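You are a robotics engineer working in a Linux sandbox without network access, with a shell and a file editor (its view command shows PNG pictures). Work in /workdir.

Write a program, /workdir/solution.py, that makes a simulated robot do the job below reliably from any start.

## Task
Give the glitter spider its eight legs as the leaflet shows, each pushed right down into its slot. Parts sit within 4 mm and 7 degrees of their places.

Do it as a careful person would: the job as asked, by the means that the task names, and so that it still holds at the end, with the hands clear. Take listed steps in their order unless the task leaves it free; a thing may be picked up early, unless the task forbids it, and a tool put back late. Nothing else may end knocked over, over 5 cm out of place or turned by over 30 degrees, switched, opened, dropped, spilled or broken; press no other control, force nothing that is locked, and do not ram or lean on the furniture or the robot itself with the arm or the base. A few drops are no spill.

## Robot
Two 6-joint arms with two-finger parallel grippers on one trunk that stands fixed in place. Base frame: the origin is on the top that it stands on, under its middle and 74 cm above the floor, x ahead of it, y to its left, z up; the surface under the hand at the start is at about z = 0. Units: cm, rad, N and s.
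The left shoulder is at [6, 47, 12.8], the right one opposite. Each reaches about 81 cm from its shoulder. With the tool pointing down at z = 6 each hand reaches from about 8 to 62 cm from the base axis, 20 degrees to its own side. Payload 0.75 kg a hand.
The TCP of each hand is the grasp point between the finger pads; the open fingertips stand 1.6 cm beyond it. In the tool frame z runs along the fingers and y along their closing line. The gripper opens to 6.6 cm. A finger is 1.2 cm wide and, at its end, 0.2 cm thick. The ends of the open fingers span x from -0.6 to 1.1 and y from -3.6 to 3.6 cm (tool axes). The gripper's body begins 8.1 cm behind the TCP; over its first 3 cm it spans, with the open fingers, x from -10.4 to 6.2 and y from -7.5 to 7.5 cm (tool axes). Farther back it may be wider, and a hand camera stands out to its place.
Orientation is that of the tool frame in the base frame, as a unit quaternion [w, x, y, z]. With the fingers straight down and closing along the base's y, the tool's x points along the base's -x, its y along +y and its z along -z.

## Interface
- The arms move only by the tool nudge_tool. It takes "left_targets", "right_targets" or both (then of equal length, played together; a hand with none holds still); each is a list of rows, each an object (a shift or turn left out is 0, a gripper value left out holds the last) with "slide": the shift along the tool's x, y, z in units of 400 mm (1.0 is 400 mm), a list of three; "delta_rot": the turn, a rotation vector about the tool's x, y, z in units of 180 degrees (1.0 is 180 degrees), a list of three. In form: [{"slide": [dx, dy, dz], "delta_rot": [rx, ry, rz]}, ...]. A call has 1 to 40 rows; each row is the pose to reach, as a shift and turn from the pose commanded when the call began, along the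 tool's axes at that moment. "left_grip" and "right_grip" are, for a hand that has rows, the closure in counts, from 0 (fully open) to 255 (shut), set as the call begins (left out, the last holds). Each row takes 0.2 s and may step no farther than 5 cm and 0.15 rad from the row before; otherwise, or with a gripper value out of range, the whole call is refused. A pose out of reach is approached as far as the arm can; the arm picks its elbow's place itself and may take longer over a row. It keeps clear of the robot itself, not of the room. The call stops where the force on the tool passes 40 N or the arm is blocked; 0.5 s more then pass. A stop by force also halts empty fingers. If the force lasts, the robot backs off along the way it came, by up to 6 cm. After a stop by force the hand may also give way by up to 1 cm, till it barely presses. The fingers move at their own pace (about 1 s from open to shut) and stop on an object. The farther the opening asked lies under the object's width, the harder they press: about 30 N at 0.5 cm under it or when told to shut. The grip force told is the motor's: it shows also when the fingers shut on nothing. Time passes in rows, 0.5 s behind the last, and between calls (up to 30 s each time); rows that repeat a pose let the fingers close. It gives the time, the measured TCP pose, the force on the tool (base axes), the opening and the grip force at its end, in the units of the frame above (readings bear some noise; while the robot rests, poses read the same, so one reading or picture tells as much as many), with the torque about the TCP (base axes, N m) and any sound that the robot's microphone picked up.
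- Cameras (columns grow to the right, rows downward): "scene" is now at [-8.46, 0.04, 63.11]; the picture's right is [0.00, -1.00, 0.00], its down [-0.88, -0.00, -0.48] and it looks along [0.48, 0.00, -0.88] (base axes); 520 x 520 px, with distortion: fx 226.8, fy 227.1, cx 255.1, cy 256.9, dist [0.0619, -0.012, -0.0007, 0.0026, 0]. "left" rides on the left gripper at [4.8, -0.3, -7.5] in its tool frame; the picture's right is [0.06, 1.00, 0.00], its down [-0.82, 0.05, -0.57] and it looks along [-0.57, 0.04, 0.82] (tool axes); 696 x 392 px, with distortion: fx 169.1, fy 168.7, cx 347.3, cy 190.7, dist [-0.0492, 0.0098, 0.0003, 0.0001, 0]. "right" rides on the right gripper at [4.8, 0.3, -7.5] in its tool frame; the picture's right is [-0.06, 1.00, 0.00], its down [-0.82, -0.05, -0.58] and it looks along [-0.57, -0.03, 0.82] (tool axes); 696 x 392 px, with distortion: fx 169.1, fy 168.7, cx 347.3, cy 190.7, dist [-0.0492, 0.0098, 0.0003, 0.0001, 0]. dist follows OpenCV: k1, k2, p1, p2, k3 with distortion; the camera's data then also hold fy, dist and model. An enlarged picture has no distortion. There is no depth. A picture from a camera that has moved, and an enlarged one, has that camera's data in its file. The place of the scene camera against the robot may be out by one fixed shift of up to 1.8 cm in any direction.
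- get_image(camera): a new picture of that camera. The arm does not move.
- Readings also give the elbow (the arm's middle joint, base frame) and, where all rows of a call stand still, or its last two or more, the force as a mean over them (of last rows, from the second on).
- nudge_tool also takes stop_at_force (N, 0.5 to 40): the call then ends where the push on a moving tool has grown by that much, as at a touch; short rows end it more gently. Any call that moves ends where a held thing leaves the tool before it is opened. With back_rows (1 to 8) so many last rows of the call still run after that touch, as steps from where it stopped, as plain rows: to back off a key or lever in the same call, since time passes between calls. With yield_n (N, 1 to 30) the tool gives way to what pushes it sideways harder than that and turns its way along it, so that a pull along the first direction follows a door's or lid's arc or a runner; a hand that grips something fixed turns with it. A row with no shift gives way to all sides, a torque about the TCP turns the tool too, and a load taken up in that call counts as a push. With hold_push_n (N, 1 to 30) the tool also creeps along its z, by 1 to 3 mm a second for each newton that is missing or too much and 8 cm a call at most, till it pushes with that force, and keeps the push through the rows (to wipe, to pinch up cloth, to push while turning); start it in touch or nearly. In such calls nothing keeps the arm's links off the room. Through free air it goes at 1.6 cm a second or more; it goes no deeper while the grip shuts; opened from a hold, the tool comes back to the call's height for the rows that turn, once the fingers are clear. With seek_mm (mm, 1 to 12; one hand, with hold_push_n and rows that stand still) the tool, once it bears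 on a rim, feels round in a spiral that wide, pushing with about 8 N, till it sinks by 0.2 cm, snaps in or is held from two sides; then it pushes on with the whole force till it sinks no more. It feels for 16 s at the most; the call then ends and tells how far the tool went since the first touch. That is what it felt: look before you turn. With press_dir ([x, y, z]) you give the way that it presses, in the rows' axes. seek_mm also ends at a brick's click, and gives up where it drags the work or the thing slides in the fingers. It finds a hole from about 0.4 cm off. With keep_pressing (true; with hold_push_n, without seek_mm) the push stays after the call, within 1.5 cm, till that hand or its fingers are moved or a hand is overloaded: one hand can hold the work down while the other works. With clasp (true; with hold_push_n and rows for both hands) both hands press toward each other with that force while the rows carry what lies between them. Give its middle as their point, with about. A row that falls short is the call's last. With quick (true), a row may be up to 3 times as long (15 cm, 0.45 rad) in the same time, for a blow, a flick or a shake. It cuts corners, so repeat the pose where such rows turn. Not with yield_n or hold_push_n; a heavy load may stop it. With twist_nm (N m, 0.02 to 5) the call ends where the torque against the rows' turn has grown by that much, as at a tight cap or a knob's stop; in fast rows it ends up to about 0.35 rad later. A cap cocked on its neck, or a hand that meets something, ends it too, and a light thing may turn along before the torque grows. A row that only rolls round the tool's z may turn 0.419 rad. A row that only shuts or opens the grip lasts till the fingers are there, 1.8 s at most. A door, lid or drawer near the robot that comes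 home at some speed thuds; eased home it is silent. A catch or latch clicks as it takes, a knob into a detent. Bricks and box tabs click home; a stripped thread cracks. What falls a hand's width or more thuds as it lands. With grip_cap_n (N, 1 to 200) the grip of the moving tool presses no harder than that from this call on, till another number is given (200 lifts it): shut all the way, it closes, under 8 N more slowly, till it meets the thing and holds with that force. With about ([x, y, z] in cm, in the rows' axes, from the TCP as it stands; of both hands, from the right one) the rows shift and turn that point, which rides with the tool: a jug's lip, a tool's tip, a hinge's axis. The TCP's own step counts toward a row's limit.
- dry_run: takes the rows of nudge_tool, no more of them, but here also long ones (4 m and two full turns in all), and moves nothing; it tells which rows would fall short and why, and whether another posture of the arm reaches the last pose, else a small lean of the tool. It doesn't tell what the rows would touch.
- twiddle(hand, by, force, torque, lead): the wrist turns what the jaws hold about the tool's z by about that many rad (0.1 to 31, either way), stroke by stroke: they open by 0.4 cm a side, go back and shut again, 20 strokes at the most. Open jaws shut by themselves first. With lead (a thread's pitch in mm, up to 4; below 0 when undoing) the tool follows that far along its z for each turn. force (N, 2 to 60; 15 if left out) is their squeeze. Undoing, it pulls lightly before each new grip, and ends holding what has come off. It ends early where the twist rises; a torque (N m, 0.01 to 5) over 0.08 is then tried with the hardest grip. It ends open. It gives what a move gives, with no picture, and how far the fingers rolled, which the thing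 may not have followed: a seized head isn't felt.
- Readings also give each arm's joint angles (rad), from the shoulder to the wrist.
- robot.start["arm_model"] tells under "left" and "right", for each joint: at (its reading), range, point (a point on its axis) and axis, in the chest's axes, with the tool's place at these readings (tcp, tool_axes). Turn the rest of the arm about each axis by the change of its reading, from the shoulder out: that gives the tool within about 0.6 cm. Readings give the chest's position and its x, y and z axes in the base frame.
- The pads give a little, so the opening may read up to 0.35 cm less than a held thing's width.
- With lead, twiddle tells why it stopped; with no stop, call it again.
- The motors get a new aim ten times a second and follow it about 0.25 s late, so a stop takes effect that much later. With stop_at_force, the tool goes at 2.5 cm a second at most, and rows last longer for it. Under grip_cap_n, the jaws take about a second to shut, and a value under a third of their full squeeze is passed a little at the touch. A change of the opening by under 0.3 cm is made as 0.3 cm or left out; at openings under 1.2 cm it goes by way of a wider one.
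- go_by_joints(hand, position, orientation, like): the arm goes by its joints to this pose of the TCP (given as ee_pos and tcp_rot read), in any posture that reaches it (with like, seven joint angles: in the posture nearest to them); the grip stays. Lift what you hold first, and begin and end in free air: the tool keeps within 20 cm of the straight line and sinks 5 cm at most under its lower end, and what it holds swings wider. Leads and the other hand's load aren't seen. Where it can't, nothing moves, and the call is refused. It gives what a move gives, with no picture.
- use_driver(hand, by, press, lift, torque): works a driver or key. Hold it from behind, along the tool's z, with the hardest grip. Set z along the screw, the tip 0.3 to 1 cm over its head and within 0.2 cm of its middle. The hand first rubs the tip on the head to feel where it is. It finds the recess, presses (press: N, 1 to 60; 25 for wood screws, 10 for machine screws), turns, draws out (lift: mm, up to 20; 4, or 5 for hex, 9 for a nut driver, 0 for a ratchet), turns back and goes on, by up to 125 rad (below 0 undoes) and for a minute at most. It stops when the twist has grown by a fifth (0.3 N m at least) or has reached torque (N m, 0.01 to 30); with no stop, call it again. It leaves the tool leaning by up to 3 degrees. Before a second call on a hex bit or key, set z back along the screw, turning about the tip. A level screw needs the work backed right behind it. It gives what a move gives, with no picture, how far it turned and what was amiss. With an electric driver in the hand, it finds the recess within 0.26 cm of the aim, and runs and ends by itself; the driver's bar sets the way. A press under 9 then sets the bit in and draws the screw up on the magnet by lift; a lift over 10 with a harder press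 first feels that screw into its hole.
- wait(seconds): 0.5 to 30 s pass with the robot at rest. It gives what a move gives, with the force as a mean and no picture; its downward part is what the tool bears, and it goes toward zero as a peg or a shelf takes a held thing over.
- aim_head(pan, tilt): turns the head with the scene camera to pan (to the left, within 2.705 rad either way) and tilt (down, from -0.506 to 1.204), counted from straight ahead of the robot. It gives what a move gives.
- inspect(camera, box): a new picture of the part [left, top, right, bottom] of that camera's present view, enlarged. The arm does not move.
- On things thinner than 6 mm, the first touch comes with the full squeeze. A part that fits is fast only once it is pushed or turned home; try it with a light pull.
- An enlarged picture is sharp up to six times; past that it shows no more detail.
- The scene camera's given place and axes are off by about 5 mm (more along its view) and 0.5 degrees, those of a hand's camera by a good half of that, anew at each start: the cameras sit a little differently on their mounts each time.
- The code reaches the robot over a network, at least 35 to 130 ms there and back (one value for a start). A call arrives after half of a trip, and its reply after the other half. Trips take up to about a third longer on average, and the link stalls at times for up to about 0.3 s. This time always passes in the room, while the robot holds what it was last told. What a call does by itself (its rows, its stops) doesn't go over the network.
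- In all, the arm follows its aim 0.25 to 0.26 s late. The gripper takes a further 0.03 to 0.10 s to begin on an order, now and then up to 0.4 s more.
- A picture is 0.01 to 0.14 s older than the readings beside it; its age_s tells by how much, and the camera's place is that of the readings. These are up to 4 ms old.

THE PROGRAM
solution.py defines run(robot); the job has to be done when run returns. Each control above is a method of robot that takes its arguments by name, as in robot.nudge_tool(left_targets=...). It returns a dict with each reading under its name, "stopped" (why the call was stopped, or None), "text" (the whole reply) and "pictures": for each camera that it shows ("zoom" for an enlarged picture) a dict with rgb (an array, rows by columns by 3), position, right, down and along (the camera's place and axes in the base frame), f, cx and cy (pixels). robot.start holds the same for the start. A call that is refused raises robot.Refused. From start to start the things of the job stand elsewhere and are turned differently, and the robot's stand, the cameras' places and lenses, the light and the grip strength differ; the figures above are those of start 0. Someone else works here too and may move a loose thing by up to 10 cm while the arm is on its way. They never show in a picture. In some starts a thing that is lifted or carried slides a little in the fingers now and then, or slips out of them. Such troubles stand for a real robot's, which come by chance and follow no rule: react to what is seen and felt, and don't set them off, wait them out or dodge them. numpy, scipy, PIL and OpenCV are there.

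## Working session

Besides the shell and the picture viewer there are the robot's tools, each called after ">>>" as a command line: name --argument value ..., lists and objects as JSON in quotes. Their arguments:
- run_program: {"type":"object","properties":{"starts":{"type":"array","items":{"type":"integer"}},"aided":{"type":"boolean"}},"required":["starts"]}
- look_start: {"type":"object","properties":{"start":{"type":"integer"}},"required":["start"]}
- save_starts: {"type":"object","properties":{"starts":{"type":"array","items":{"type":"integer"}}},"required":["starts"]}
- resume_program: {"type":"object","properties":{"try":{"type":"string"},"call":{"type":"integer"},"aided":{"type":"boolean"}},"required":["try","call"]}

Start 0 reads:
clock: 0.0
left_ee_pos: [31.26, 16.56, 25.57]
left_tcp_rot: [-0.006, 0.002, 1.0, 0.008]
left_wrist_force: [-0.5, -0.4, 0.2]
left_moment: [0.01, -0.02, -0.02]
left_width: 6.59
left_gripper_force: 0.1
left_joint angles: [0.878, 0.147, 0.0, 1.293, 0.0, 1.724, 0.874]
left_elbow: [12.48, 39.11, 41.6]
right_ee_pos: [27.35, -9.03, 28.31]
right_tcp_rot: [-0.005, -0.004, 1.0, -0.009]
right_wrist_force: [-0.2, 0.0, 0.0]
right_moment: [0.01, 0.0, 0.0]
right_width: 6.59
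right_gripper_force: 0.0
right_joint angles: [1.058, 0.33, 0.0, 0.934, 0.0, 1.897, 1.049]
right_elbow: [13.58, -33.61, 39.21]
chest position: [-0.0, 0.0, 12.79]
chest axes: [[1.0, 0.0004, 0.0], [-0.0004, 1.0, 0.0], [0.0, 0.0, 1.0]]
head pan, tilt: [0.005, 1.072]
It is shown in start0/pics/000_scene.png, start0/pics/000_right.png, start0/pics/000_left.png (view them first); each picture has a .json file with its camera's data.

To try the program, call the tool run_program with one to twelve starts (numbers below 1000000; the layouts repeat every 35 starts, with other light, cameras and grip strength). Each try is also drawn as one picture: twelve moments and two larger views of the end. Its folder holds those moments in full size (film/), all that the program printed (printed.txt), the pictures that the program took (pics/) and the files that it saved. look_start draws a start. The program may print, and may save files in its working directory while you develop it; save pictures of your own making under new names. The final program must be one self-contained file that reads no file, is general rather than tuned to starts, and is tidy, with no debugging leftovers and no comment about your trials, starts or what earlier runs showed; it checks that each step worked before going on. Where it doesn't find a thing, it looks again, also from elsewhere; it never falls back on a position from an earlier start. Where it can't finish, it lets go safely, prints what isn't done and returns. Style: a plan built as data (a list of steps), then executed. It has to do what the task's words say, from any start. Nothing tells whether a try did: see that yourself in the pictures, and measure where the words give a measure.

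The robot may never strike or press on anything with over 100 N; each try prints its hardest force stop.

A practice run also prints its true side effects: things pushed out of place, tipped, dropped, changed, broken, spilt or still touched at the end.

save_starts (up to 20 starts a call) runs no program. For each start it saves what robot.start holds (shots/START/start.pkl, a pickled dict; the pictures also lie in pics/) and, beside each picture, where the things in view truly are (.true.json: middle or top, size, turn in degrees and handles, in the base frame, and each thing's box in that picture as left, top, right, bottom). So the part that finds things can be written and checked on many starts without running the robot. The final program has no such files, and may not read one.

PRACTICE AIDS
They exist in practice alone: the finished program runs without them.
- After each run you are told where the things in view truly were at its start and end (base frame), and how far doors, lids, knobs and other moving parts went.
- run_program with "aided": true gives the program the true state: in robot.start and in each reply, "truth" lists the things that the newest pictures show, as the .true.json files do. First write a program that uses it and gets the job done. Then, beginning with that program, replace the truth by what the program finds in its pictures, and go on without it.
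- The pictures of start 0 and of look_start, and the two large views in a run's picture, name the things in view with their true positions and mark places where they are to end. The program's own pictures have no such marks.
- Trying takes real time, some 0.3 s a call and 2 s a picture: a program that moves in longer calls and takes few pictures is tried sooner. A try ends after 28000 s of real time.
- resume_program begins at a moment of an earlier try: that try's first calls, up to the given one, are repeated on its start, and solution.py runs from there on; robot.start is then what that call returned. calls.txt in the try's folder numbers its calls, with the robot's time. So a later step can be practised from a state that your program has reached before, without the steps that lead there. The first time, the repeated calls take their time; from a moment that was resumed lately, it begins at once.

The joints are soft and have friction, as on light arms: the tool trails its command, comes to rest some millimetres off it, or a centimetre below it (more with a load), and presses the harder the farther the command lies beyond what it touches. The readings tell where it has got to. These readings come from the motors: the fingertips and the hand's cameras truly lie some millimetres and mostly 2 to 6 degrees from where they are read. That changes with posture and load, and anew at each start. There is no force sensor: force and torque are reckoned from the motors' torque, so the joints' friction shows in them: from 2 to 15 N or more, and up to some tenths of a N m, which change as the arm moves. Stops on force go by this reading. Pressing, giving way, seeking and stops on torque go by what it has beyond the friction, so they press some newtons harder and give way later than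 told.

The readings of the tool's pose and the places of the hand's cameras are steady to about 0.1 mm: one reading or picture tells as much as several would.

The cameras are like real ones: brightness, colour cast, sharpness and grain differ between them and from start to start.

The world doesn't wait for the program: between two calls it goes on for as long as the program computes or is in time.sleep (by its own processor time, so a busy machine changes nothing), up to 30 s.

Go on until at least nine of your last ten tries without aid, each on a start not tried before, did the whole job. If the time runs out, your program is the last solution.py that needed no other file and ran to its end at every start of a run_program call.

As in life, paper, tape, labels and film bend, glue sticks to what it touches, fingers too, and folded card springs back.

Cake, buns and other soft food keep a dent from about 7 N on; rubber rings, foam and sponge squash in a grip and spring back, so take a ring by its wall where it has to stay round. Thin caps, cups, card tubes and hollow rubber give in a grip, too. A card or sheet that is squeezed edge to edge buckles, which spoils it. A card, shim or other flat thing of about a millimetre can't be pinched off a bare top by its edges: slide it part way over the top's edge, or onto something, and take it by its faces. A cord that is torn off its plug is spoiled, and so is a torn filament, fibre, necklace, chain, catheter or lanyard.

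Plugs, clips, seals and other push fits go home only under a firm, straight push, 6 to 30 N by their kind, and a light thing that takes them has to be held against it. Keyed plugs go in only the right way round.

```bash
cd /workdir; ls -laR . | head -50; cat start0/pics/*.json; nproc; free -g; python3 -c "import cv2, numpy, scipy, sys; print(cv2.__version__, numpy.__version__, scipy.__version__, sys.version)"
```

```text
.:
total 16
drwxr-xr-x  4 agent agent 4096 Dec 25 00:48 .
drwxr-xr-x 22 root  root  4096 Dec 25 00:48 ..
drwxr-xr-x  2 agent agent 4096 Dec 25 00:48 pics
drwxr-xr-x  3 agent agent 4096 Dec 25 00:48 start0

./pics:
total 8
drwxr-xr-x 2 agent agent 4096 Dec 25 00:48 .
drwxr-xr-x 4 agent agent 4096 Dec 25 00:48 ..

./start0:
total 12
drwxr-xr-x 3 agent agent 4096 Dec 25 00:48 .
drwxr-xr-x 4 agent agent 4096 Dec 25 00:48 ..
drwxr-xr-x 2 agent agent 4096 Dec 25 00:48 pics

./start0/pics:
total 1000
drwxr-xr-x 2 agent agent   4096 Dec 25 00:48 .
drwxr-xr-x 3 agent agent   4096 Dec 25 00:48 ..
-rw-r--r-- 1 agent agent    272 Jan  1  1970 000_left.json
-rw-r--r-- 1 agent agent 346255 Jan  1  1970 000_left.png
-rw-r--r-- 1 agent agent    273 Jan  1  1970 000_right.json
-rw-r--r-- 1 agent agent 325337 Jan  1  1970 000_right.png
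-rw-r--r-- 1 agent agent    267 Jan  1  1970 000_scene.json
-rw-r--r-- 1 agent agent 326645 Jan  1  1970 000_scene.png
{"position": [26.58, 16.08, 33.25], "right": [-0.0541, 0.9984, 0.0162], "down": [0.8236, 0.0354, 0.5661], "along": [0.5647, 0.044, -0.8242], "f": 169.1, "cx": 347.3, "cy": 190.7, "fy": 168.7, "dist": [-0.0492, 0.0098, 0.0003, 0.0001, 0], "model": "radial", "age_s": 0.104}{"position": [22.69, -8.58, 35.91], "right": [0.0523, 0.9985, -0.019], "down": [0.8225, -0.0323, 0.5678], "along": [0.5663, -0.0453, -0.823], "f": 169.1, "cx": 347.3, "cy": 190.7, "fy": 168.7, "dist": [-0.0492, 0.0098, 0.0003, 0.0001, 0], "model": "radial", "age_s": 0.101}{"position": [-8.46, 0.04, 63.11], "right": [0.0049, -1.0, 0.0], "down": [-0.8778, -0.0043, -0.479], "along": [0.479, 0.0023, -0.8778], "f": 226.8, "cx": 255.1, "cy": 256.9, "fy": 227.1, "dist": [0.0619, -0.012, -0.0007, 0.0026, 0], "model": "radial", "age_s": 0.126}2
               total        used        free      shared  buff/cache   available
Mem:               3           0           3           0           0           3
Swap:              0           0           0
4.12.0 2.3.5 1.16.1 3.13.15 (main, Aug  5 2026, 12:25:43) [GCC 15.3.0]
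```

View /workdir/start0/pics/000_scene.png

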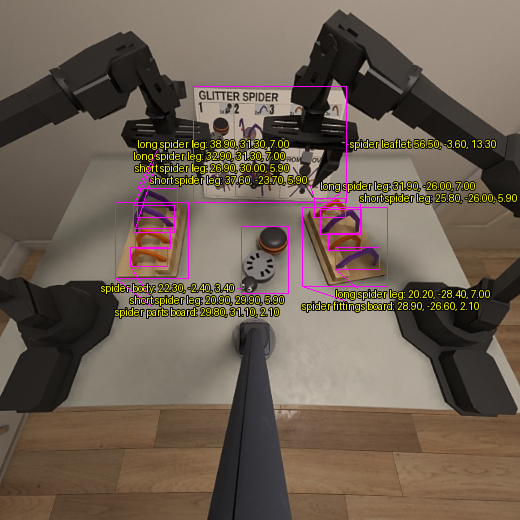

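View /workdir/start0/pics/000_right.png

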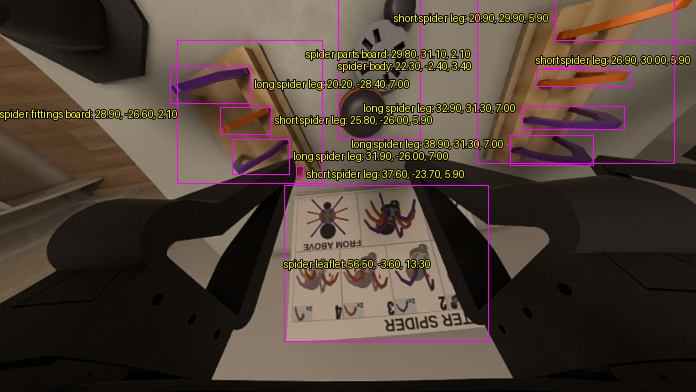

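View /workdir/start0/pics/000_left.png

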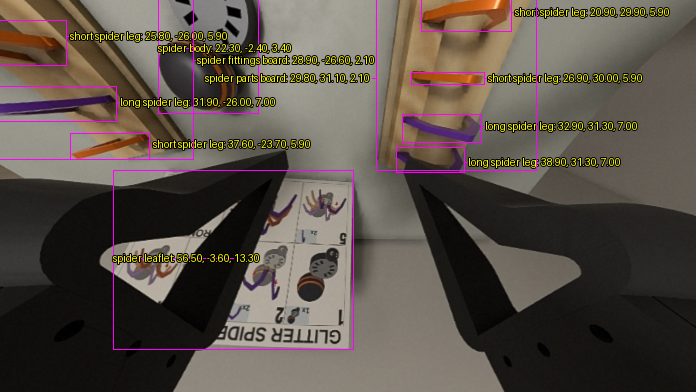

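>>> save_starts --starts '[0,1,2,3,4,5,6,7,8,9,10,11,12,13,14,15,16,17,18,19]'

```text
shots/0: start.pkl, pics/000_scene.true.json, pics/000_right.true.json, pics/000_left.true.json
shots/1: start.pkl, pics/000_scene.true.json, pics/000_right.true.json, pics/000_left.true.json
shots/2: start.pkl, pics/000_scene.true.json, pics/000_right.true.json, pics/000_left.true.json
shots/3: start.pkl, pics/000_scene.true.json, pics/000_right.true.json, pics/000_left.true.json
shots/4: start.pkl, pics/000_scene.true.json, pics/000_right.true.json, pics/000_left.true.json
shots/5: start.pkl, pics/000_scene.true.json, pics/000_right.true.json, pics/000_left.true.json
shots/6: start.pkl, pics/000_scene.true.json, pics/000_right.true.json, pics/000_left.true.json
shots/7: start.pkl, pics/000_scene.true.json, pics/000_right.true.json, pics/000_left.true.json
shots/8: start.pkl, pics/000_scene.true.json, pics/000_right.true.json, pics/000_left.true.json
shots/9: start.pkl, pics/000_scene.true.json, pics/000_right.true.json, pics/000_left.true.json
shots/10: start.pkl, pics/000_scene.true.json, pics/000_right.true.json, pics/000_left.true.json
shots/11: start.pkl, pics/000_scene.true.json, pics/000_right.true.json, pics/000_left.true.json
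shots/12: start.pkl, pics/000_scene.true.json, pics/000_right.true.json, pics/000_left.true.json
shots/13: start.pkl, pics/000_scene.true.json, pics/000_right.true.json, pics/000_left.true.json
shots/14: start.pkl, pics/000_scene.true.json, pics/000_right.true.json, pics/000_left.true.json
shots/15: start.pkl, pics/000_scene.true.json, pics/000_right.true.json, pics/000_left.true.json
shots/16: start.pkl, pics/000_scene.true.json, pics/000_right.true.json, pics/000_left.true.json
shots/17: start.pkl, pics/000_scene.true.json, pics/000_right.true.json, pics/000_left.true.json
shots/18: start.pkl, pics/000_scene.true.json, pics/000_right.true.json, pics/000_left.true.json
shots/19: start.pkl, pics/000_scene.true.json, pics/000_right.true.json, pics/000_left.true.json
```

>>> look_start --start 1

```text
clock: 0.0
left_ee_pos: [32.8, 13.21, 23.06]
left_tcp_rot: [-0.007, 0.003, 1.0, 0.009]
left_wrist_force: [-0.9, 0.1, -0.4]
left_moment: [-0.01, 0.01, -0.03]
left_width: 6.6
left_gripper_force: 0.0
left_joint angles: [0.901, 0.271, 0.0, 1.204, 0.0, 1.691, 0.895]
left_elbow: [14.5, 36.19, 40.1]
right_ee_pos: [34.07, -8.83, 25.14]
right_tcp_rot: [-0.008, -0.005, 1.0, -0.008]
right_wrist_force: [0.3, 0.9, -0.8]
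right_moment: [-0.01, 0.0, -0.03]
right_width: 6.6
right_gripper_force: 0.0
right_joint angles: [0.935, 0.473, 0.0, 0.815, 0.003, 1.874, 0.927]
right_elbow: [17.3, -31.71, 36.81]
chest position: [0.0, 0.03, 12.8]
chest axes: [[1.0, 0.0004, 0.0], [-0.0004, 1.0, 0.0], [0.0, 0.0, 1.0]]
head pan, tilt: [0.031, 0.941]
pictures: runs/002_start1/pics/000_scene.png, runs/002_start1/pics/000_right.png, runs/002_start1/pics/000_left.png
```

```bash
cd /workdir; ls -R shots/0 runs; cat shots/0/pics/000_scene.true.json; echo; python3 -c "
import pickle
d=pickle.load(open('shots/0/start.pkl','rb'))
for k,v in d.items():
    if k=='pictures':
        for c,p in v.items(): print(c,{a:(b if a!='rgb' else b.shape) for a,b in p.items()})
    else: print(k,':',v)
"
```

```text
runs:
002_start1

runs/002_start1:
pics

runs/002_start1/pics:
000_left.json
000_left.png
000_right.json
000_right.png
000_scene.json
000_scene.png

shots/0:
pics
start.pkl

shots/0/pics:
000_left.json
000_left.png
000_left.true.json
000_right.json
000_right.png
000_right.true.json
000_scene.json
000_scene.png
000_scene.true.json
{"time_s": 0.0, "things": [{"name": "spider body", "centre": [22.3, -2.4, 3.4], "size": [9.4, 21.7, 6.8], "yaw": -117.0, "tilt": 0, "foot_top_z": [0.0, 6.8], "box": [241, 226, 288, 293]}, {"name": "long spider leg", "centre": [20.2, -28.4, 7.0], "size": [12.6, 0.8, 11.5], "yaw": -79.0, "tilt": 0, "foot_top_z": [1.2, 12.8], "box": [335, 247, 379, 269]}, {"name": "short spider leg", "centre": [25.8, -26.0, 5.9], "size": [10.2, 0.8, 9.3], "yaw": -79.0, "tilt": 1, "foot_top_z": [1.2, 10.6], "box": [328, 233, 361, 250]}, {"name": "long spider leg", "centre": [31.9, -26.0, 7.0], "size": [12.6, 0.8, 11.5], "yaw": -79.0, "tilt": 0, "foot_top_z": [1.2, 12.8], "box": [320, 209, 361, 234]}, {"name":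 "short spider leg", "centre": [37.6, -23.7, 5.9], "size": [10.2, 0.8, 9.3], "yaw": -79.0, "tilt": 1, "foot_top_z": [1.2, 10.6], "box": [314, 198, 345, 217]}, {"name": "short spider leg", "centre": [20.9, 29.9, 5.9], "size": [10.2, 0.8, 9.3], "yaw": 91.0, "tilt": 1, "foot_top_z": [1.2, 10.6], "box": [130, 247, 167, 266]}, {"name": "short spider leg", "centre": [26.9, 30.0, 5.9], "size": [10.2, 0.8, 9.3], "yaw": 91.0, "tilt": 1, "foot_top_z": [1.2, 10.6], "box": [135, 228, 170, 248]}, {"name": "long spider leg", "centre": [32.9, 31.3, 7.0], "size": [12.6, 0.8, 11.5], "yaw": 91.0, "tilt": 0, "foot_top_z": [1.2, 12.8], "box": [133, 205, 174, 232]}, {"name": "long spider leg", "centre": [38.9, 31.3, 7.0], "size": [12.6, 0.8, 11.5], "yaw": 91.0, "tilt": 0, "foot_top_z": [1.2, 12.8], "box": [137, 188, 177, 217]}, {"name": "spider parts board", "centre": [29.8, 31.1, 2.1], "size": [16.9, 24.9, 4.2], "yaw": -89.0, "tilt": 0, "foot_top_z": [0.0, 4.2], "box": [115, 202, 188, 278]}, {"name": "spider fittings board", "centre": [28.9, -26.6, 2.1], "size": [16.9, 24.9, 4.2], "yaw": -79.0, "tilt": 0, "foot_top_z": [0.0, 4.2], "box": [302, 207, 387, 286]}, {"name": "spider leaflet", "centre": [56.5, -3.6, 13.3], "size": [42.0, 19.3, 26.5], "yaw": -93.0, "tilt": 0, "foot_top_z": [0.0, 26.5], "box": [193, 86, 346, 202]}]}
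stopped : None
text : clock: 0.0
left_ee_pos: [31.26, 16.56, 25.57]
left_tcp_rot: [-0.006, 0.002, 1.0, 0.008]
left_wrist_force: [-0.5, -0.4, 0.2]
left_moment: [0.01, -0.02, -0.02]
left_width: 6.59
left_gripper_force: 0.1
left_joint angles: [0.878, 0.147, 0.0, 1.293, 0.0, 1.724, 0.874]
left_elbow: [12.48, 39.11, 41.6]
right_ee_pos: [27.35, -9.03, 28.31]
right_tcp_rot: [-0.005, -0.004, 1.0, -0.009]
right_wrist_force: [-0.2, 0.0, 0.0]
right_moment: [0.01, 0.0, 0.0]
right_width: 6.59
right_gripper_force: 0.0
right_joint angles: [1.058, 0.33, 0.0, 0.934, 0.0, 1.897, 1.049]
right_elbow: [13.58, -33.61, 39.21]
chest position: [-0.0, 0.0, 12.79]
chest axes: [[1.0, 0.0004, 0.0], [-0.0004, 1.0, 0.0], [0.0, 0.0, 1.0]]
head pan, tilt: [0.005, 1.072]
clock : 0.0
left_ee_pos : [31.26, 16.56, 25.57]
left_tcp_rot : [-0.006, 0.002, 1.0, 0.008]
left_wrist_force : [-0.5, -0.4, 0.2]
left_moment : [0.01, -0.02, -0.02]
left_width : 6.59
left_gripper_force : 0.1
left_joint angles : [0.878, 0.147, 0.0, 1.293, 0.0, 1.724, 0.874]
left_elbow : [12.48, 39.11, 41.6]
right_ee_pos : [27.35, -9.03, 28.31]
right_tcp_rot : [-0.005, -0.004, 1.0, -0.009]
right_wrist_force : [-0.2, 0.0, 0.0]
right_moment : [0.01, 0.0, 0.0]
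right_width : 6.59
right_gripper_force : 0.0
right_joint angles : [1.058, 0.33, 0.0, 0.934, 0.0, 1.897, 1.049]
right_elbow : [13.58, -33.61, 39.21]
chest position : [-0.0, 0.0, 12.79]
chest axes : [[1.0, 0.0004, 0.0], [-0.0004, 1.0, 0.0], [0.0, 0.0, 1.0]]
head pan, tilt : [0.005, 1.072]
scene {'position': array([-8.460e+00,  4.000e-02,  6.311e+01]), 'right': array([ 0.0049, -1.    ,  0.    ]), 'down': array([-0.8778, -0.0043, -0.479 ]), 'along': array([ 0.479 ,  0.0023, -0.8778]), 'f': 226.8, 'cx': 255.1, 'cy': 256.9, 'fy': 227.1, 'dist': array([ 0.0619, -0.012 , -0.0007,  0.0026,  0.    ]), 'model': 'radial', 'age_s': 0.126, 'rgb': (520, 520, 3)}
right {'position': array([22.69, -8.58, 35.91]), 'right': array([ 0.0523,  0.9985, -0.019 ]), 'down': array([ 0.8225, -0.0323,  0.5678]), 'along': array([ 0.5663, -0.0453, -0.823 ]), 'f': 169.1, 'cx': 347.3, 'cy': 190.7, 'fy': 168.7, 'dist': array([-0.0492,  0.0098,  0.0003,  0.0001,  0.    ]), 'model': 'radial', 'age_s': 0.101, 'rgb': (392, 696, 3)}
left {'position': array([26.58, 16.08, 33.25]), 'right': array([-0.0541,  0.9984,  0.0162]), 'down': array([0.8236, 0.0354, 0.5661]), 'along': array([ 0.5647,  0.044 , -0.8242]), 'f': 169.1, 'cx': 347.3, 'cy': 190.7, 'fy': 168.7, 'dist': array([-0.0492,  0.0098,  0.0003,  0.0001,  0.    ]), 'model': 'radial', 'age_s': 0.104, 'rgb': (392, 696, 3)}
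arm_model : {'left': {'at': [0.87877, 0.14591, 0.0, 1.29311, -0.00035, 1.72369, 0.87458], 'range': [[-3.05433, 3.05433], [-1.81514, 1.22173], [0.0, 0.0], [0.03491, 3.10669], [-3.05433, 3.05433], [-1.8326, 2.19911], [-3.05433, 3.05433]], 'point': [[6.0, 47.0, -4.8], [6.0, 47.0, 0.0], [6.0, 47.0, 0.0], [12.54, 39.11, 28.82], [25.19, 23.84, 31.45], [31.52, 16.21, 32.76], [31.38, 16.38, 22.29]], 'axis': [[0.0, 0.0, -1.0], [0.77, 0.6381, 0.0], [0.0, 0.0, 0.0], [0.77, 0.6381, 0.0], [-0.6326, 0.7633, -0.1314], [0.7699, 0.6381, 0.0004], [0.0132, -0.0165, 0.9998]], 'slides': [False, False, False, False, False, False, False], 'tcp': [31.26, 16.54, 12.79], 'tool_axes': [[-0.9999, 0.0033, 0.0124], [0.0035, 0.9999, 0.0164], [-0.0124, 0.0165, -0.9998]]}, 'right': {'at': [1.05819, 0.33057, 0.0, 0.93427, 0.0007, 1.89787, 1.04824], 'range': [[-3.05433, 3.05433], [-1.81514, 1.22173], [0.0, 0.0], [0.03491, 3.10669], [-3.05433, 3.05433], [-1.8326, 2.19911], [-3.05433, 3.05433]], 'point': [[6.0, -47.0, -4.8], [6.0, -47.0, 0.0], [6.0, -47.0, 0.0], [13.54, -33.6, 26.45], [22.89, -16.99, 32.47], [27.57, -8.68, 35.48], [27.46, -8.87, 25.01]], 'axis': [[0.0, 0.0, 1.0], [-0.8714, 0.4905, 0.0], [0.0, 0.0, 0.0], [-0.8714, 0.4905, 0.0], [0.4677, 0.831, 0.3011], [-0.8715, 0.4903, 0.0006], [-0.011, -0.0182, -0.9998]], 'slides': [False, False, False, False, False, False, False], 'tcp': [27.36, -9.04, 15.51], 'tool_axes': [[-0.9999, -0.0092, 0.0103], [-0.0094, 0.9998, -0.0181], [-0.0102, -0.0182, -0.9998]]}}
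```

View /workdir/runs/002_start1/pics/000_scene.png

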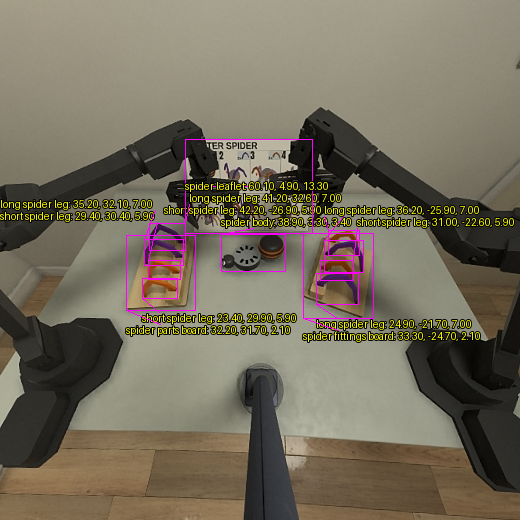

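>>> save_starts --starts '[20,21,22,23,24,25,26,27,28,29,30,31,32,33,34]'

```text
shots/20: start.pkl, pics/000_scene.true.json, pics/000_right.true.json, pics/000_left.true.json
shots/21: start.pkl, pics/000_scene.true.json, pics/000_right.true.json, pics/000_left.true.json
shots/22: start.pkl, pics/000_scene.true.json, pics/000_right.true.json, pics/000_left.true.json
shots/23: start.pkl, pics/000_scene.true.json, pics/000_right.true.json, pics/000_left.true.json
shots/24: start.pkl, pics/000_scene.true.json, pics/000_right.true.json, pics/000_left.true.json
shots/25: start.pkl, pics/000_scene.true.json, pics/000_right.true.json, pics/000_left.true.json
shots/26: start.pkl, pics/000_scene.true.json, pics/000_right.true.json, pics/000_left.true.json
shots/27: start.pkl, pics/000_scene.true.json, pics/000_right.true.json, pics/000_left.true.json
shots/28: start.pkl, pics/000_scene.true.json, pics/000_right.true.json, pics/000_left.true.json
shots/29: start.pkl, pics/000_scene.true.json, pics/000_right.true.json, pics/000_left.true.json
shots/30: start.pkl, pics/000_scene.true.json, pics/000_right.true.json, pics/000_left.true.json
shots/31: start.pkl, pics/000_scene.true.json, pics/000_right.true.json, pics/000_left.true.json
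shots/32: start.pkl, pics/000_scene.true.json, pics/000_right.true.json, pics/000_left.true.json
shots/33: start.pkl, pics/000_scene.true.json, pics/000_right.true.json, pics/000_left.true.json
shots/34: start.pkl, pics/000_scene.true.json, pics/000_right.true.json, pics/000_left.true.json
```

```bash
cd /workdir; cat > tab.py <<'E'
import json,pickle
for s in range(35):
    try: t=json.load(open(f'shots/{s}/pics/000_scene.true.json'))['things']
    except Exception as e: continue
    d=pickle.load(open(f'shots/{s}/start.pkl','rb'))
    o=f'{s:2d} '
    for x in t:
        if 'leg' not in x['name']: o+=f"{x['name'][7:12]} {x['centre'][0]:5.1f} {x['centre'][1]:5.1f} {x['yaw']:5.0f} | "
    o+=''.join(x['name'][0] for x in t if 'leg' in x['name'])
    print(o, d['pictures']['scene']['position'], [x['size'] for x in t if 'body' in x['name']], set(tuple(x['size']) for x in t if 'leg' in x['name']))
E
python3 tab.py
```

```text
 0 body  22.3  -2.4  -117 | parts  29.8  31.1   -89 | fitti  28.9 -26.6   -79 | leafl  56.5  -3.6   -93 | lslsssll [-8.460e+00  4.000e-02  6.311e+01] [[9.4, 21.7, 6.8]] {(12.6, 0.8, 11.5), (10.2, 0.8, 9.3)}
 1 body  38.9   3.3  -159 | parts  32.2  31.7   -85 | fitti  33.3 -24.7  -111 | leafl  60.1   4.9   -88 | lslsssll [-7.41  0.27 64.15] [[9.4, 21.7, 6.8]] {(12.6, 0.8, 11.5), (10.2, 0.8, 9.3)}
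 2 body  30.9  -1.7    -7 | fitti  32.6 -29.3  -103 | parts  33.6  26.5   -88 | leafl  60.7  -4.4   -86 | lslsssll [-9.19 -0.6  62.53] [[9.4, 21.7, 6.8]] {(12.6, 0.8, 11.5), (10.2, 0.8, 9.3)}
 3 body  27.6  -9.0    47 | fitti  29.1 -33.7   -79 | parts  29.6  19.6   -86 | leafl  55.5  -6.4   -92 | lslsssll [-8.5  -1.34 63.18] [[9.4, 21.7, 6.8]] {(12.6, 0.8, 11.5), (10.2, 0.8, 9.3)}
 4 body  24.7  -3.0   -64 | parts  27.6  30.0   -94 | leafl  54.6   7.6   -91 | fitti  31.2 -26.5   -97 | lslsssll [-7.920e+00  5.000e-02  6.361e+01] [[9.4, 21.7, 6.8]] {(12.6, 0.8, 11.5), (10.2, 0.8, 9.3)}
 5 body  32.1  -7.5    76 | fitti  35.0 -33.3   -74 | parts  32.7  25.6   -81 | leafl  62.1  -4.3   -88 | lslsssll [-8.57 -1.03 63.07] [[9.4, 21.7, 6.8]] {(12.6, 0.8, 11.5), (10.2, 0.8, 9.3)}
 6 body  21.9   2.9   103 | parts  29.9  28.6   -88 | fitti  29.9 -24.7   -82 | leafl  55.7   3.5   -91 | lslsssll [-9.18  0.07 62.53] [[9.4, 21.7, 6.8]] {(12.6, 0.8, 11.5), (10.2, 0.8, 9.3)}
 7 body  40.7 -10.7   179 | parts  34.0  19.8  -118 | fitti  35.0 -36.6   -99 | leafl  62.4 -10.7   -90 | lslsssll [-8.33 -1.09 63.29] [[9.4, 21.7, 6.8]] {(12.6, 0.8, 11.5), (10.2, 0.8, 9.3)}
 8 body  34.3   4.6   156 | parts  28.4  29.3   -78 | fitti  29.4 -25.2   -97 | leafl  56.0   6.6   -93 | lslsssll [-8.46  0.35 63.11] [[9.4, 21.7, 6.8]] {(12.6, 0.8, 11.5), (10.2, 0.8, 9.3)}
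 9 body  13.2  -2.0   -14 | leafl  51.0  -4.6   -93 | fitti  24.1 -26.0   -95 | parts  23.6  27.4   -67 | lslsssll [-8.64  0.13 62.95] [[9.4, 21.7, 6.8]] {(12.6, 0.8, 11.5), (10.2, 0.8, 9.3)}
10 body  30.4  -6.3    95 | fitti  29.3 -34.1   -75 | parts  30.1  28.9  -105 | leafl  55.7  -5.6   -89 | lslsssll [-7.6  -0.59 63.97] [[9.4, 21.7, 6.8]] {(12.6, 0.8, 11.5), (10.2, 0.8, 9.3)}
11 body  22.6   1.3   -58 | parts  29.1  30.1   -84 | fitti  27.8 -26.1  -106 | leafl  55.9  -1.5   -94 | lslsssll [-9.27  0.28 62.47] [[9.4, 21.7, 6.8]] {(12.6, 0.8, 11.5), (10.2, 0.8, 9.3)}
12 body  26.1   2.8   -99 | parts  32.3  29.1   -77 | fitti  33.6 -26.9   -66 | leafl  60.8   2.3   -91 | lslsssll [-7.48  0.17 64.09] [[9.4, 21.7, 6.8]] {(12.6, 0.8, 11.5), (10.2, 0.8, 9.3)}
13 body  27.0  -0.1   -19 | parts  32.5  28.4   -99 | fitti  32.9 -23.6   -87 | leafl  62.4   2.0   -89 | lslsssll [-7.42  0.63 64.17] [[9.4, 21.7, 6.8]] {(12.6, 0.8, 11.5), (10.2, 0.8, 9.3)}
14 body  37.0  -9.1   121 | fitti  33.2 -37.7   -76 | parts  34.8  18.9   -87 | leafl  60.7 -10.7   -91 | lslsssll [-7.93 -1.82 63.82] [[9.4, 21.7, 6.8]] {(12.6, 0.8, 11.5), (10.2, 0.8, 9.3)}
15 body  37.9   0.5    30 | fitti  33.8 -26.1   -85 | parts  34.8  28.2  -103 | leafl  61.6   6.8   -91 | lslsssll [-8.61 -0.22 62.98] [[9.4, 21.7, 6.8]] {(12.6, 0.8, 11.5), (10.2, 0.8, 9.3)}
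16 body  38.1  -4.0    67 | parts  35.0  27.6  -105 | fitti  36.2 -33.9   -87 | leafl  61.9   0.8   -90 | lslsssll [-8.79 -0.55 62.85] [[9.4, 21.7, 6.8]] {(12.6, 0.8, 11.5), (10.2, 0.8, 9.3)}
17 body  19.0  -1.6    42 | parts  22.3  26.8   -91 | fitti  24.6 -29.8   -83 | leafl  51.7  -8.3   -91 | lslsssll [-8.83 -0.6  62.81] [[9.4, 21.7, 6.8]] {(12.6, 0.8, 11.5), (10.2, 0.8, 9.3)}
18 body  31.1  -7.3   -82 | parts  29.0  21.5   -68 | fitti  31.0 -34.2   -97 | leafl  56.0  -5.0   -91 | lslsssll [-7.11 -1.12 64.6 ] [[9.4, 21.7, 6.8]] {(12.6, 0.8, 11.5), (10.2, 0.8, 9.3)}
19 body  30.7  -4.4    43 | fitti  35.5 -31.3  -102 | parts  34.4  24.4   -90 | leafl  61.5  -3.2   -88 | lslsssll [-8.52 -0.27 63.05] [[9.4, 21.7, 6.8]] {(12.6, 0.8, 11.5), (10.2, 0.8, 9.3)}
20 body  34.0  -1.9    38 | parts  31.0  32.9   -80 | fitti  28.8 -28.3   -92 | leafl  56.2  -1.6   -92 | lslsssll [-8.78  0.16 62.84] [[9.4, 21.7, 6.8]] {(12.6, 0.8, 11.5), (10.2, 0.8, 9.3)}
21 body  25.2   9.8  -177 | parts  35.5  35.6   -91 | fitti  34.9 -24.5   -72 | leafl  61.0   7.0   -90 | lslsssll [-7.82  0.51 63.73] [[9.4, 21.7, 6.8]] {(12.6, 0.8, 11.5), (10.2, 0.8, 9.3)}
22 body  36.1  -4.7  -130 | fitti  35.6 -32.5  -103 | parts  33.0  20.2   -99 | leafl  61.2  -3.2   -89 | lslsssll [-8.64 -0.79 62.98] [[9.4, 21.7, 6.8]] {(12.6, 0.8, 11.5), (10.2, 0.8, 9.3)}
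23 body  25.7  -6.9   -56 | leafl  51.8  -1.0   -92 | fitti  25.7 -31.5  -102 | parts  25.3  28.3  -100 | lslsssll [-9.1  -0.16 62.59] [[9.4, 21.7, 6.8]] {(12.6, 0.8, 11.5), (10.2, 0.8, 9.3)}
24 body  16.7   2.5     6 | leafl  50.9   3.5   -88 | fitti  22.8 -24.7  -106 | parts  25.5  31.4   -82 | lslsssll [-7.94  0.19 63.61] [[9.4, 21.7, 6.8]] {(12.6, 0.8, 11.5), (10.2, 0.8, 9.3)}
25 body  38.1 -10.8    -5 | parts  34.3  19.3   -89 | fitti  34.9 -32.7   -91 | leafl  60.4  -2.7   -87 | lslsssll [-6.62 -1.36 65.32] [[9.4, 21.7, 6.8]] {(12.6, 0.8, 11.5), (10.2, 0.8, 9.3)}
26 body  24.3  -4.7    -4 | fitti  36.7 -34.9   -86 | parts  32.0  18.4   -92 | leafl  61.0  -4.1   -90 | lslsssll [-7.27 -1.69 64.52] [[9.4, 21.7, 6.8]] {(12.6, 0.8, 11.5), (10.2, 0.8, 9.3)}
27 body  33.1  -4.0   -35 | parts  26.9  25.2   -93 | fitti  30.6 -34.3   -95 | leafl  55.7  -8.8   -89 | lslsssll [-7.85 -1.03 63.75] [[9.4, 21.7, 6.8]] {(12.6, 0.8, 11.5), (10.2, 0.8, 9.3)}
28 body  25.5  -3.7    44 | fitti  24.5 -28.5   -93 | leafl  51.7  -6.1   -90 | parts  23.1  22.5   -97 | lslsssll [-7.02 -0.29 64.63] [[9.4, 21.7, 6.8]] {(12.6, 0.8, 11.5), (10.2, 0.8, 9.3)}
29 body  37.9  -3.4   158 | fitti  33.8 -32.3   -81 | parts  34.8  26.3  -112 | leafl  62.2   2.5   -91 | lslsssll [-7.78 -0.58 63.77] [[9.4, 21.7, 6.8]] {(12.6, 0.8, 11.5), (10.2, 0.8, 9.3)}
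30 body  20.7   3.9  -105 | leafl  51.5   7.5   -91 | parts  26.1  29.3   -96 | fitti  24.9 -27.0   -82 | lslsssll [-8.13 -0.12 63.41] [[9.4, 21.7, 6.8]] {(12.6, 0.8, 11.5), (10.2, 0.8, 9.3)}
31 body  19.5  -0.8   163 | fitti  27.7 -25.9  -105 | parts  28.7  31.9   -97 | leafl  57.6  -0.9   -89 | lslsssll [-7.43  0.27 64.13] [[9.4, 21.7, 6.8]] {(12.6, 0.8, 11.5), (10.2, 0.8, 9.3)}
32 body  22.8   0.7   -63 | leafl  51.8  -8.5   -89 | fitti  25.2 -29.2  -102 | parts  24.5  27.9   -69 | lslsssll [-7.87 -0.34 63.67] [[9.4, 21.7, 6.8]] {(12.6, 0.8, 11.5), (10.2, 0.8, 9.3)}
33 body  23.5   2.6    85 | parts  29.8  31.5   -87 | fitti  28.0 -26.9   -65 | leafl  56.6   0.2   -91 | lslsssll [-7.25 -0.34 64.35] [[9.4, 21.7, 6.8]] {(12.6, 0.8, 11.5), (10.2, 0.8, 9.3)}
34 body  35.5  -5.1    52 | parts  33.3  21.7   -92 | fitti  33.3 -32.7   -85 | leafl  59.4  -4.8   -89 | lslsssll [-8.99 -0.91 62.72] [[9.4, 21.7, 6.8]] {(12.6, 0.8, 11.5), (10.2, 0.8, 9.3)}
```

```bash
cd /workdir; mkdir -p dev; cat > solution.py <<'E'
import numpy as np, pickle
from scipy.spatial.transform import Rotation as Rot
from PIL import Image
def q2R(q): return Rot.from_quat([q[1],q[2],q[3],q[0]]).as_matrix()
def run(robot):
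    s=robot.start
    print(s.keys())
    print(s.get('truth'))
    rows={}
    for h,tg in (('left',[28,38,30]),('right',[28,-38,30])):
        p=np.array(s[h+'_ee_pos']);R=q2R(s[h+'_tcp_rot'])
        d=R.T@(np.array(tg)-p)/40
        rows[h+'_targets']=[{'slide':list(d*(i+1)/10)} for i in range(10)]
    r=robot.nudge_tool(**rows)
    print(r['text']); print(r.keys(), r['pictures'].keys())
    r=robot.get_image(camera='scene')
    print(r['text'])
    for box in ([190,80,350,210],[190,80,270,150],[270,80,350,150],[190,140,270,210],[270,140,350,210],[220,215,310,305],[105,180,205,280],[295,190,395,290]):
        r=robot.inspect(camera='scene',box=box)
        print(r['text']); print({k:(v if k!='rgb' else v.shape) for k,v in r['pictures']['zoom'].items()})
E
```

```text
(no output)
```

>>> run_program --starts '[0]' --aided true

```text
start 0: the program ran to its end; ended at 3 s after 10 calls; force stops 0; side effects: none; picture: runs/004_start0/film.png
truly, at the start (base frame, cm): spider body middle [22.3, -2.4, 3.4], turned -117.0 degrees; long spider leg middle [20.2, -28.4, 7.0], turned -79.0 degrees; short spider leg middle [25.8, -26.0, 5.9], turned -79.0 degrees; long spider leg middle [31.9, -26.0, 7.0], turned -79.0 degrees; short spider leg middle [37.6, -23.7, 5.9], turned -79.0 degrees; short spider leg middle [20.9, 29.9, 5.9], turned 91.0 degrees; short spider leg middle [26.9, 30.0, 5.9], turned 91.0 degrees; long spider leg middle [32.9, 31.3, 7.0], turned 91.0 degrees; long spider leg middle [38.9, 31.3, 7.0], turned 91.0 degrees; spider parts board middle [29.8, 31.1, 2.1], turned -89.0 degrees; spider fittings board middle [28.9, -26.6, 2.1], turned -79.0 degrees; spider leaflet middle [56.5, -3.6, 13.3], turned -93.0 degrees
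truly, at the end (base frame, cm): spider body middle [22.3, -2.4, 3.4], turned -117.0 degrees; long spider leg middle [20.2, -28.4, 7.0], turned -79.0 degrees; short spider leg middle [25.8, -26.0, 5.9], turned -79.0 degrees; long spider leg middle [31.9, -26.0, 7.0], turned -79.0 degrees; short spider leg middle [37.6, -23.7, 5.9], turned -79.0 degrees; short spider leg middle [20.9, 29.9, 5.9], turned 91.0 degrees; short spider leg middle [26.9, 30.0, 5.9], turned 91.0 degrees; long spider leg middle [32.9, 31.3, 7.0], turned 91.0 degrees; long spider leg middle [38.9, 31.3, 7.0], turned 91.0 degrees; spider parts board middle [29.8, 31.1, 2.1], turned -89.0 degrees; spider fittings board middle [28.9, -26.6, 2.1], turned -79.0 degrees
n f, cx and cy of its own
{'position': array([-8.460e+00,  4.000e-02,  6.311e+01]), 'right': array([ 0.0045, -1.    ,  0.    ]), 'down': array([-0.8778, -0.0039, -0.479 ]), 'along': array([ 0.479 ,  0.0022, -0.8778]), 'f': 745.8, 'cx': 213.0, 'cy': 616.8, 'age_s': 0.127, 'rgb': (520, 520, 3)}
6.60 times; it has an f, cx and cy of its own
{'position': array([-8.460e+00,  4.000e-02,  6.311e+01]), 'right': array([ 0.0045, -1.    ,  0.    ]), 'down': array([-0.8778, -0.0039, -0.479 ]), 'along': array([ 0.479 ,  0.0022, -0.8778]), 'f': 1496.0, 'cx': 423.6, 'cy': 1170.3, 'age_s': 0.127, 'rgb': (520, 520, 3)}
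6.64 times; it has an f, cx and cy of its own
{'position': array([-8.460e+00,  4.000e-02,  6.311e+01]), 'right': array([ 0.0045, -1.    ,  0.    ]), 'down': array([-0.8778, -0.0039, -0.479 ]), 'along': array([ 0.479 ,  0.0022, -0.8778]), 'f': 1506.2, 'cx': -93.9, 'cy': 1173.5, 'age_s': 0.117, 'rgb': (520, 520, 3)}
6.53 times; it has an f, cx and cy of its own
{'position': array([-8.460e+00,  4.000e-02,  6.311e+01]), 'right': array([ 0.0045, -1.    ,  0.    ]), 'down': array([-0.8778, -0.0039, -0.479 ]), 'along': array([ 0.479 ,  0.0021, -0.8778]), 'f': 1481.4, 'cx': 423.0, 'cy': 787.2, 'age_s': 0.12, 'rgb': (520, 520, 3)}
6.60 times; it has an f, cx and cy of its own
{'position': array([-8.460e+00,  4.000e-02,  6.311e+01]), 'right': array([ 0.0045, -1.    ,  0.    ]), 'down': array([-0.8778, -0.004 , -0.479 ]), 'along': array([ 0.479 ,  0.0022, -0.8778]), 'f': 1496.0, 'cx': -95.8, 'cy': 790.6, 'age_s': 0.11, 'rgb': (520, 520, 3)}
5.80 times; it has an f, cx and cy of its own
{'position': array([-8.460e+00,  4.000e-02,  6.311e+01]), 'right': array([ 0.0045, -1.    ,  0.    ]), 'down': array([-0.8778, -0.004 , -0.479 ]), 'along': array([ 0.479 ,  0.0022, -0.8778]), 'f': 1315.6, 'cx': 203.2, 'cy': 242.0, 'age_s': 0.123, 'rgb': (520, 520, 3)}
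5.25 times; it has an f, cx and cy of its own
{'position': array([-8.460e+00,  4.000e-02,  6.311e+01]), 'right': array([ 0.0045, -1.    ,  0.    ]), 'down': array([-0.8778, -0.0039, -0.479 ]), 'along': array([ 0.479 ,  0.0022, -0.8778]), 'f': 1190.5, 'cx': 776.9, 'cy': 399.1, 'age_s': 0.103, 'rgb': (520, 520, 3)}
5.24 times; it has an f, cx and cy of its own
{'position': array([-8.460e+00,  4.000e-02,  6.311e+01]), 'right': array([ 0.0045, -1.    ,  0.    ]), 'down': array([-0.8778, -0.0039, -0.479 ]), 'along': array([ 0.479 ,  0.0022, -0.8778]), 'f': 1188.6, 'cx': -201.0, 'cy': 347.1, 'age_s': 0.116, 'rgb': (520, 520, 3)}
```

```bash
cd /workdir; ls -R runs/004_start0 | head -80; head -c 6000 runs/004_start0/printed.txt; cat runs/004_start0/calls.txt
```

```text
runs/004_start0:
calls.txt
film
film.png
pics
printed.txt
solution.py

runs/004_start0/film:
00_0s.png
01_0s.png
02_0s.png
03_3s.png
04_3s.png
05_3s.png
06_3s.png
07_3s.png
08_3s.png
09_3s.png
10_3s.png
11_3s.png

runs/004_start0/pics:
000_left.json
000_left.png
000_right.json
000_right.png
000_scene.json
000_scene.png
002_scene.json
002_scene.png
003_zoom.json
003_zoom.png
004_zoom.json
004_zoom.png
005_zoom.json
005_zoom.png
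006_zoom.json
006_zoom.png
007_zoom.json
007_zoom.png
008_zoom.json
008_zoom.png
009_zoom.json
009_zoom.png
010_zoom.json
010_zoom.png
dict_keys(['stopped', 'text', 'clock', 'left_ee_pos', 'left_tcp_rot', 'left_wrist_force', 'left_moment', 'left_width', 'left_gripper_force', 'left_joint angles', 'left_elbow', 'right_ee_pos', 'right_tcp_rot', 'right_wrist_force', 'right_moment', 'right_width', 'right_gripper_force', 'right_joint angles', 'right_elbow', 'chest position', 'chest axes', 'head pan, tilt', 'truth', 'pictures', 'arm_model'])
[{'name': 'spider body', 'centre': [22.3, -2.4, 3.4], 'size': [9.4, 21.7, 6.8], 'yaw': -117.0, 'tilt': 0, 'foot_top_z': [0.0, 6.8]}, {'name': 'long spider leg', 'centre': [20.2, -28.4, 7.0], 'size': [12.6, 0.8, 11.5], 'yaw': -79.0, 'tilt': 0, 'foot_top_z': [1.2, 12.8]}, {'name': 'short spider leg', 'centre': [25.8, -26.0, 5.9], 'size': [10.2, 0.8, 9.3], 'yaw': -79.0, 'tilt': 1, 'foot_top_z': [1.2, 10.6]}, {'name': 'long spider leg', 'centre': [31.9, -26.0, 7.0], 'size': [12.6, 0.8, 11.5], 'yaw': -79.0, 'tilt': 0, 'foot_top_z': [1.2, 12.8]}, {'name': 'short spider leg', 'centre': [37.6, -23.7, 5.9], 'size': [10.2, 0.8, 9.3], 'yaw': -79.0, 'tilt': 1, 'foot_top_z': [1.2, 10.6]}, {'name': 'short spider leg', 'centre': [20.9, 29.9, 5.9], 'size': [10.2, 0.8, 9.3], 'yaw': 91.0, 'tilt': 1, 'foot_top_z': [1.2, 10.6]}, {'name': 'short spider leg', 'centre': [26.9, 30.0, 5.9], 'size': [10.2, 0.8, 9.3], 'yaw': 91.0, 'tilt': 1, 'foot_top_z': [1.2, 10.6]}, {'name': 'long spider leg', 'centre': [32.9, 31.3, 7.0], 'size': [12.6, 0.8, 11.5], 'yaw': 91.0, 'tilt': 0, 'foot_top_z': [1.2, 12.8]}, {'name': 'long spider leg', 'centre': [38.9, 31.3, 7.0], 'size': [12.6, 0.8, 11.5], 'yaw': 91.0, 'tilt': 0, 'foot_top_z': [1.2, 12.8]}, {'name': 'spider parts board',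 'centre': [29.8, 31.1, 2.1], 'size': [16.9, 24.9, 4.2], 'yaw': -89.0, 'tilt': 0, 'foot_top_z': [0.0, 4.2]}, {'name': 'spider fittings board', 'centre': [28.9, -26.6, 2.1], 'size': [16.9, 24.9, 4.2], 'yaw': -79.0, 'tilt': 0, 'foot_top_z': [0.0, 4.2]}, {'name': 'spider leaflet', 'centre': [56.5, -3.6, 13.3], 'size': [42.0, 19.3, 26.5], 'yaw': -93.0, 'tilt': 0, 'foot_top_z': [0.0, 26.5]}]
clock: 2.6
left_ee_pos: [28.16, 37.83, 30.0]
left_tcp_rot: [-0.003, 0.001, 1.0, 0.002]
left_wrist_force: [1.6, -1.3, 2.7]
left_moment: [-0.04, -0.02, 0.05]
left_width: 6.59
left_gripper_force: 0.1
left_joint angles: [0.391, -0.361, 0.0, 1.696, 0.0, 1.815, 0.389]
left_elbow: [1.4, 48.9, 43.0]
right_ee_pos: [28.22, -38.15, 29.91]
right_tcp_rot: [-0.007, -0.003, 1.0, -0.003]
right_wrist_force: [2.2, 0.9, 1.0]
right_moment: [0.02, -0.04, -0.05]
right_width: 6.59
right_gripper_force: 0.1
right_joint angles: [0.379, -0.358, 0.0, 1.696, 0.0, 1.819, 0.372]
right_elbow: [1.39, -48.81, 43.0]
left joints allow a turn about the tool's z of: [3.316, -2.618]
right joints allow a turn about the tool's z of: [2.618, -3.316]
chest position: [-0.0, 0.0, 12.79]
chest axes: [[1.0, 0.0, 0.0], [0.0, 1.0, 0.0], [0.0, 0.0, 1.0]]
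head pan, tilt: [0.005, 1.072]
dict_keys(['stopped', 'text', 'clock', 'left_ee_pos', 'left_tcp_rot', 'left_wrist_force', 'left_moment', 'left_width', 'left_gripper_force', 'left_joint angles', 'left_elbow', 'right_ee_pos', 'right_tcp_rot', 'right_wrist_force', 'right_moment', 'right_width', 'right_gripper_force', 'right_joint angles', 'right_elbow', "left joints allow a turn about the tool's z of", "right joints allow a turn about the tool's z of", 'chest position', 'chest axes', 'head pan, tilt', 'truth', 'pictures']) dict_keys([])
taken
3.29 times; it has an f, cx and cy of its own
{'position': array([-8.460e+00,  4.000e-02,  6.311e+01]), 'right': array([ 0.0045, -1.    ,  0.    ]), 'down': array([-0.8778, -0.0039, -0.479 ]), 'along': array([ 0.479 ,  0.0022, -0.8778]), 'f': 745.8, 'cx': 213.0, 'cy': 616.8, 'age_s': 0.127, 'rgb': (520, 520, 3)}
6.60 times; it has an f, cx and cy of its own
{'position': array([-8.460e+00,  4.000e-02,  6.311e+01]), 'right': array([ 0.0045, -1.    ,  0.    ]), 'down': array([-0.8778, -0.0039, -0.479 ]), 'along': array([ 0.479 ,  0.0022, -0.8778]), 'f': 1496.0, 'cx': 423.6, 'cy': 1170.3, 'age_s': 0.127, 'rgb': (520, 520, 3)}
6.64 times; it has an f, cx and cy of its own
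{'position': array([-8.460e+00,  4.000e-02,  6.311e+01]), 'right': array([ 0.0045, -1.    ,  0.    ]), 'down': array([-0.8778, -0.0039, -0.479 ]), 'along': array([ 0.479 ,  0.0022, -0.8778]), 'f': 1506.2, 'cx': -93.9, 'cy': 1173.5, 'age_s': 0.117, 'rgb': (520, 520, 3)}
6.53 times; it has an f, cx and cy of its own
{'position': array([-8.460e+00,  4.000e-02,  6.311e+01]), 'right': array([ 0.0045, -1.    ,  0.    ]), 'down': array([-0.8778, -0.0039, -0.479 ]), 'along': array([ 0.479 ,  0.0021, -0.8778]), 'f': 1481.4, 'cx': 423.0, 'cy': 787.2, 'age_s': 0.12, 'rgb': (520, 520, 3)}
6.60 times; it has an f, cx and cy of its own
{'position': array([-8.460e+00,  4.000e-02,  6.311e+01]), 'right': array([ 0.0045, -1.    ,  0.    ]), 'down': array([-0.8778, -0.004 , -0.479 ]), 'along': array([ 0.479 ,  0.0022, -0.8778]), 'f': 1496.0, 'cx': -95.8, 'cy': 790.6, 'age_s': 0.11, 'rgb': (520, 520, 3)}
5.80 times; it has an f, cx and cy of its own
{'position': array([-8.460e+00,  4.000e-02,  6.311e+01]), 'right': array([ 0.0045, -1.    ,  0.    ]), 'down': array([-0.8778, -0.004 , -0.479 ]), 'along': array([ 0.479 ,  0.0022, -0.8778]), 'f': 1315.6, 'cx': 203.2, 'cy': 242.0, 'age_s': 0.123, 'rgb': (520, 520, 3)}
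5.25 times; it has an f, cx and cy of its own
{'position': array([-8.460e+00,  4.000e-02,  6.311e+01]), 'right': array([ 0.0045, -1.    ,  0.    ]), 'down': array([-0.8778, -0.0039, -0.479 ]), 'along': array([ 0.479 ,  0.0022, -0.8778]), 'f': 1190.5, 'cx': 776.9, 'cy': 399.1, 'age_s': 0.103, 'rgb': (520, 520, 3)}
5.24 times; it has an f, cx and cy of its own
{'position': array([-8.460e+00,  4.000e-02,  6.311e+01]), 'right': array([ 0.0045, -1.    ,  0.    ]), 'down': array([-0.8778, -0.0039, -0.479 ]), 'along': array([ 0.479 ,  0.0022, -0.8778]), 'f': 1188.6, 'cx': -201.0, 'cy': 347.1, 'age_s': 0.116, 'rgb': (520, 520, 3)}
1 2.6 s nudge_tool
2 2.6 s get_image
3 2.7 s inspect
4 2.8 s inspect
5 2.9 s inspect
6 3.0 s inspect
7 3.1 s inspect
8 3.2 s inspect
9 3.2 s inspect
10 3.3 s inspect
```

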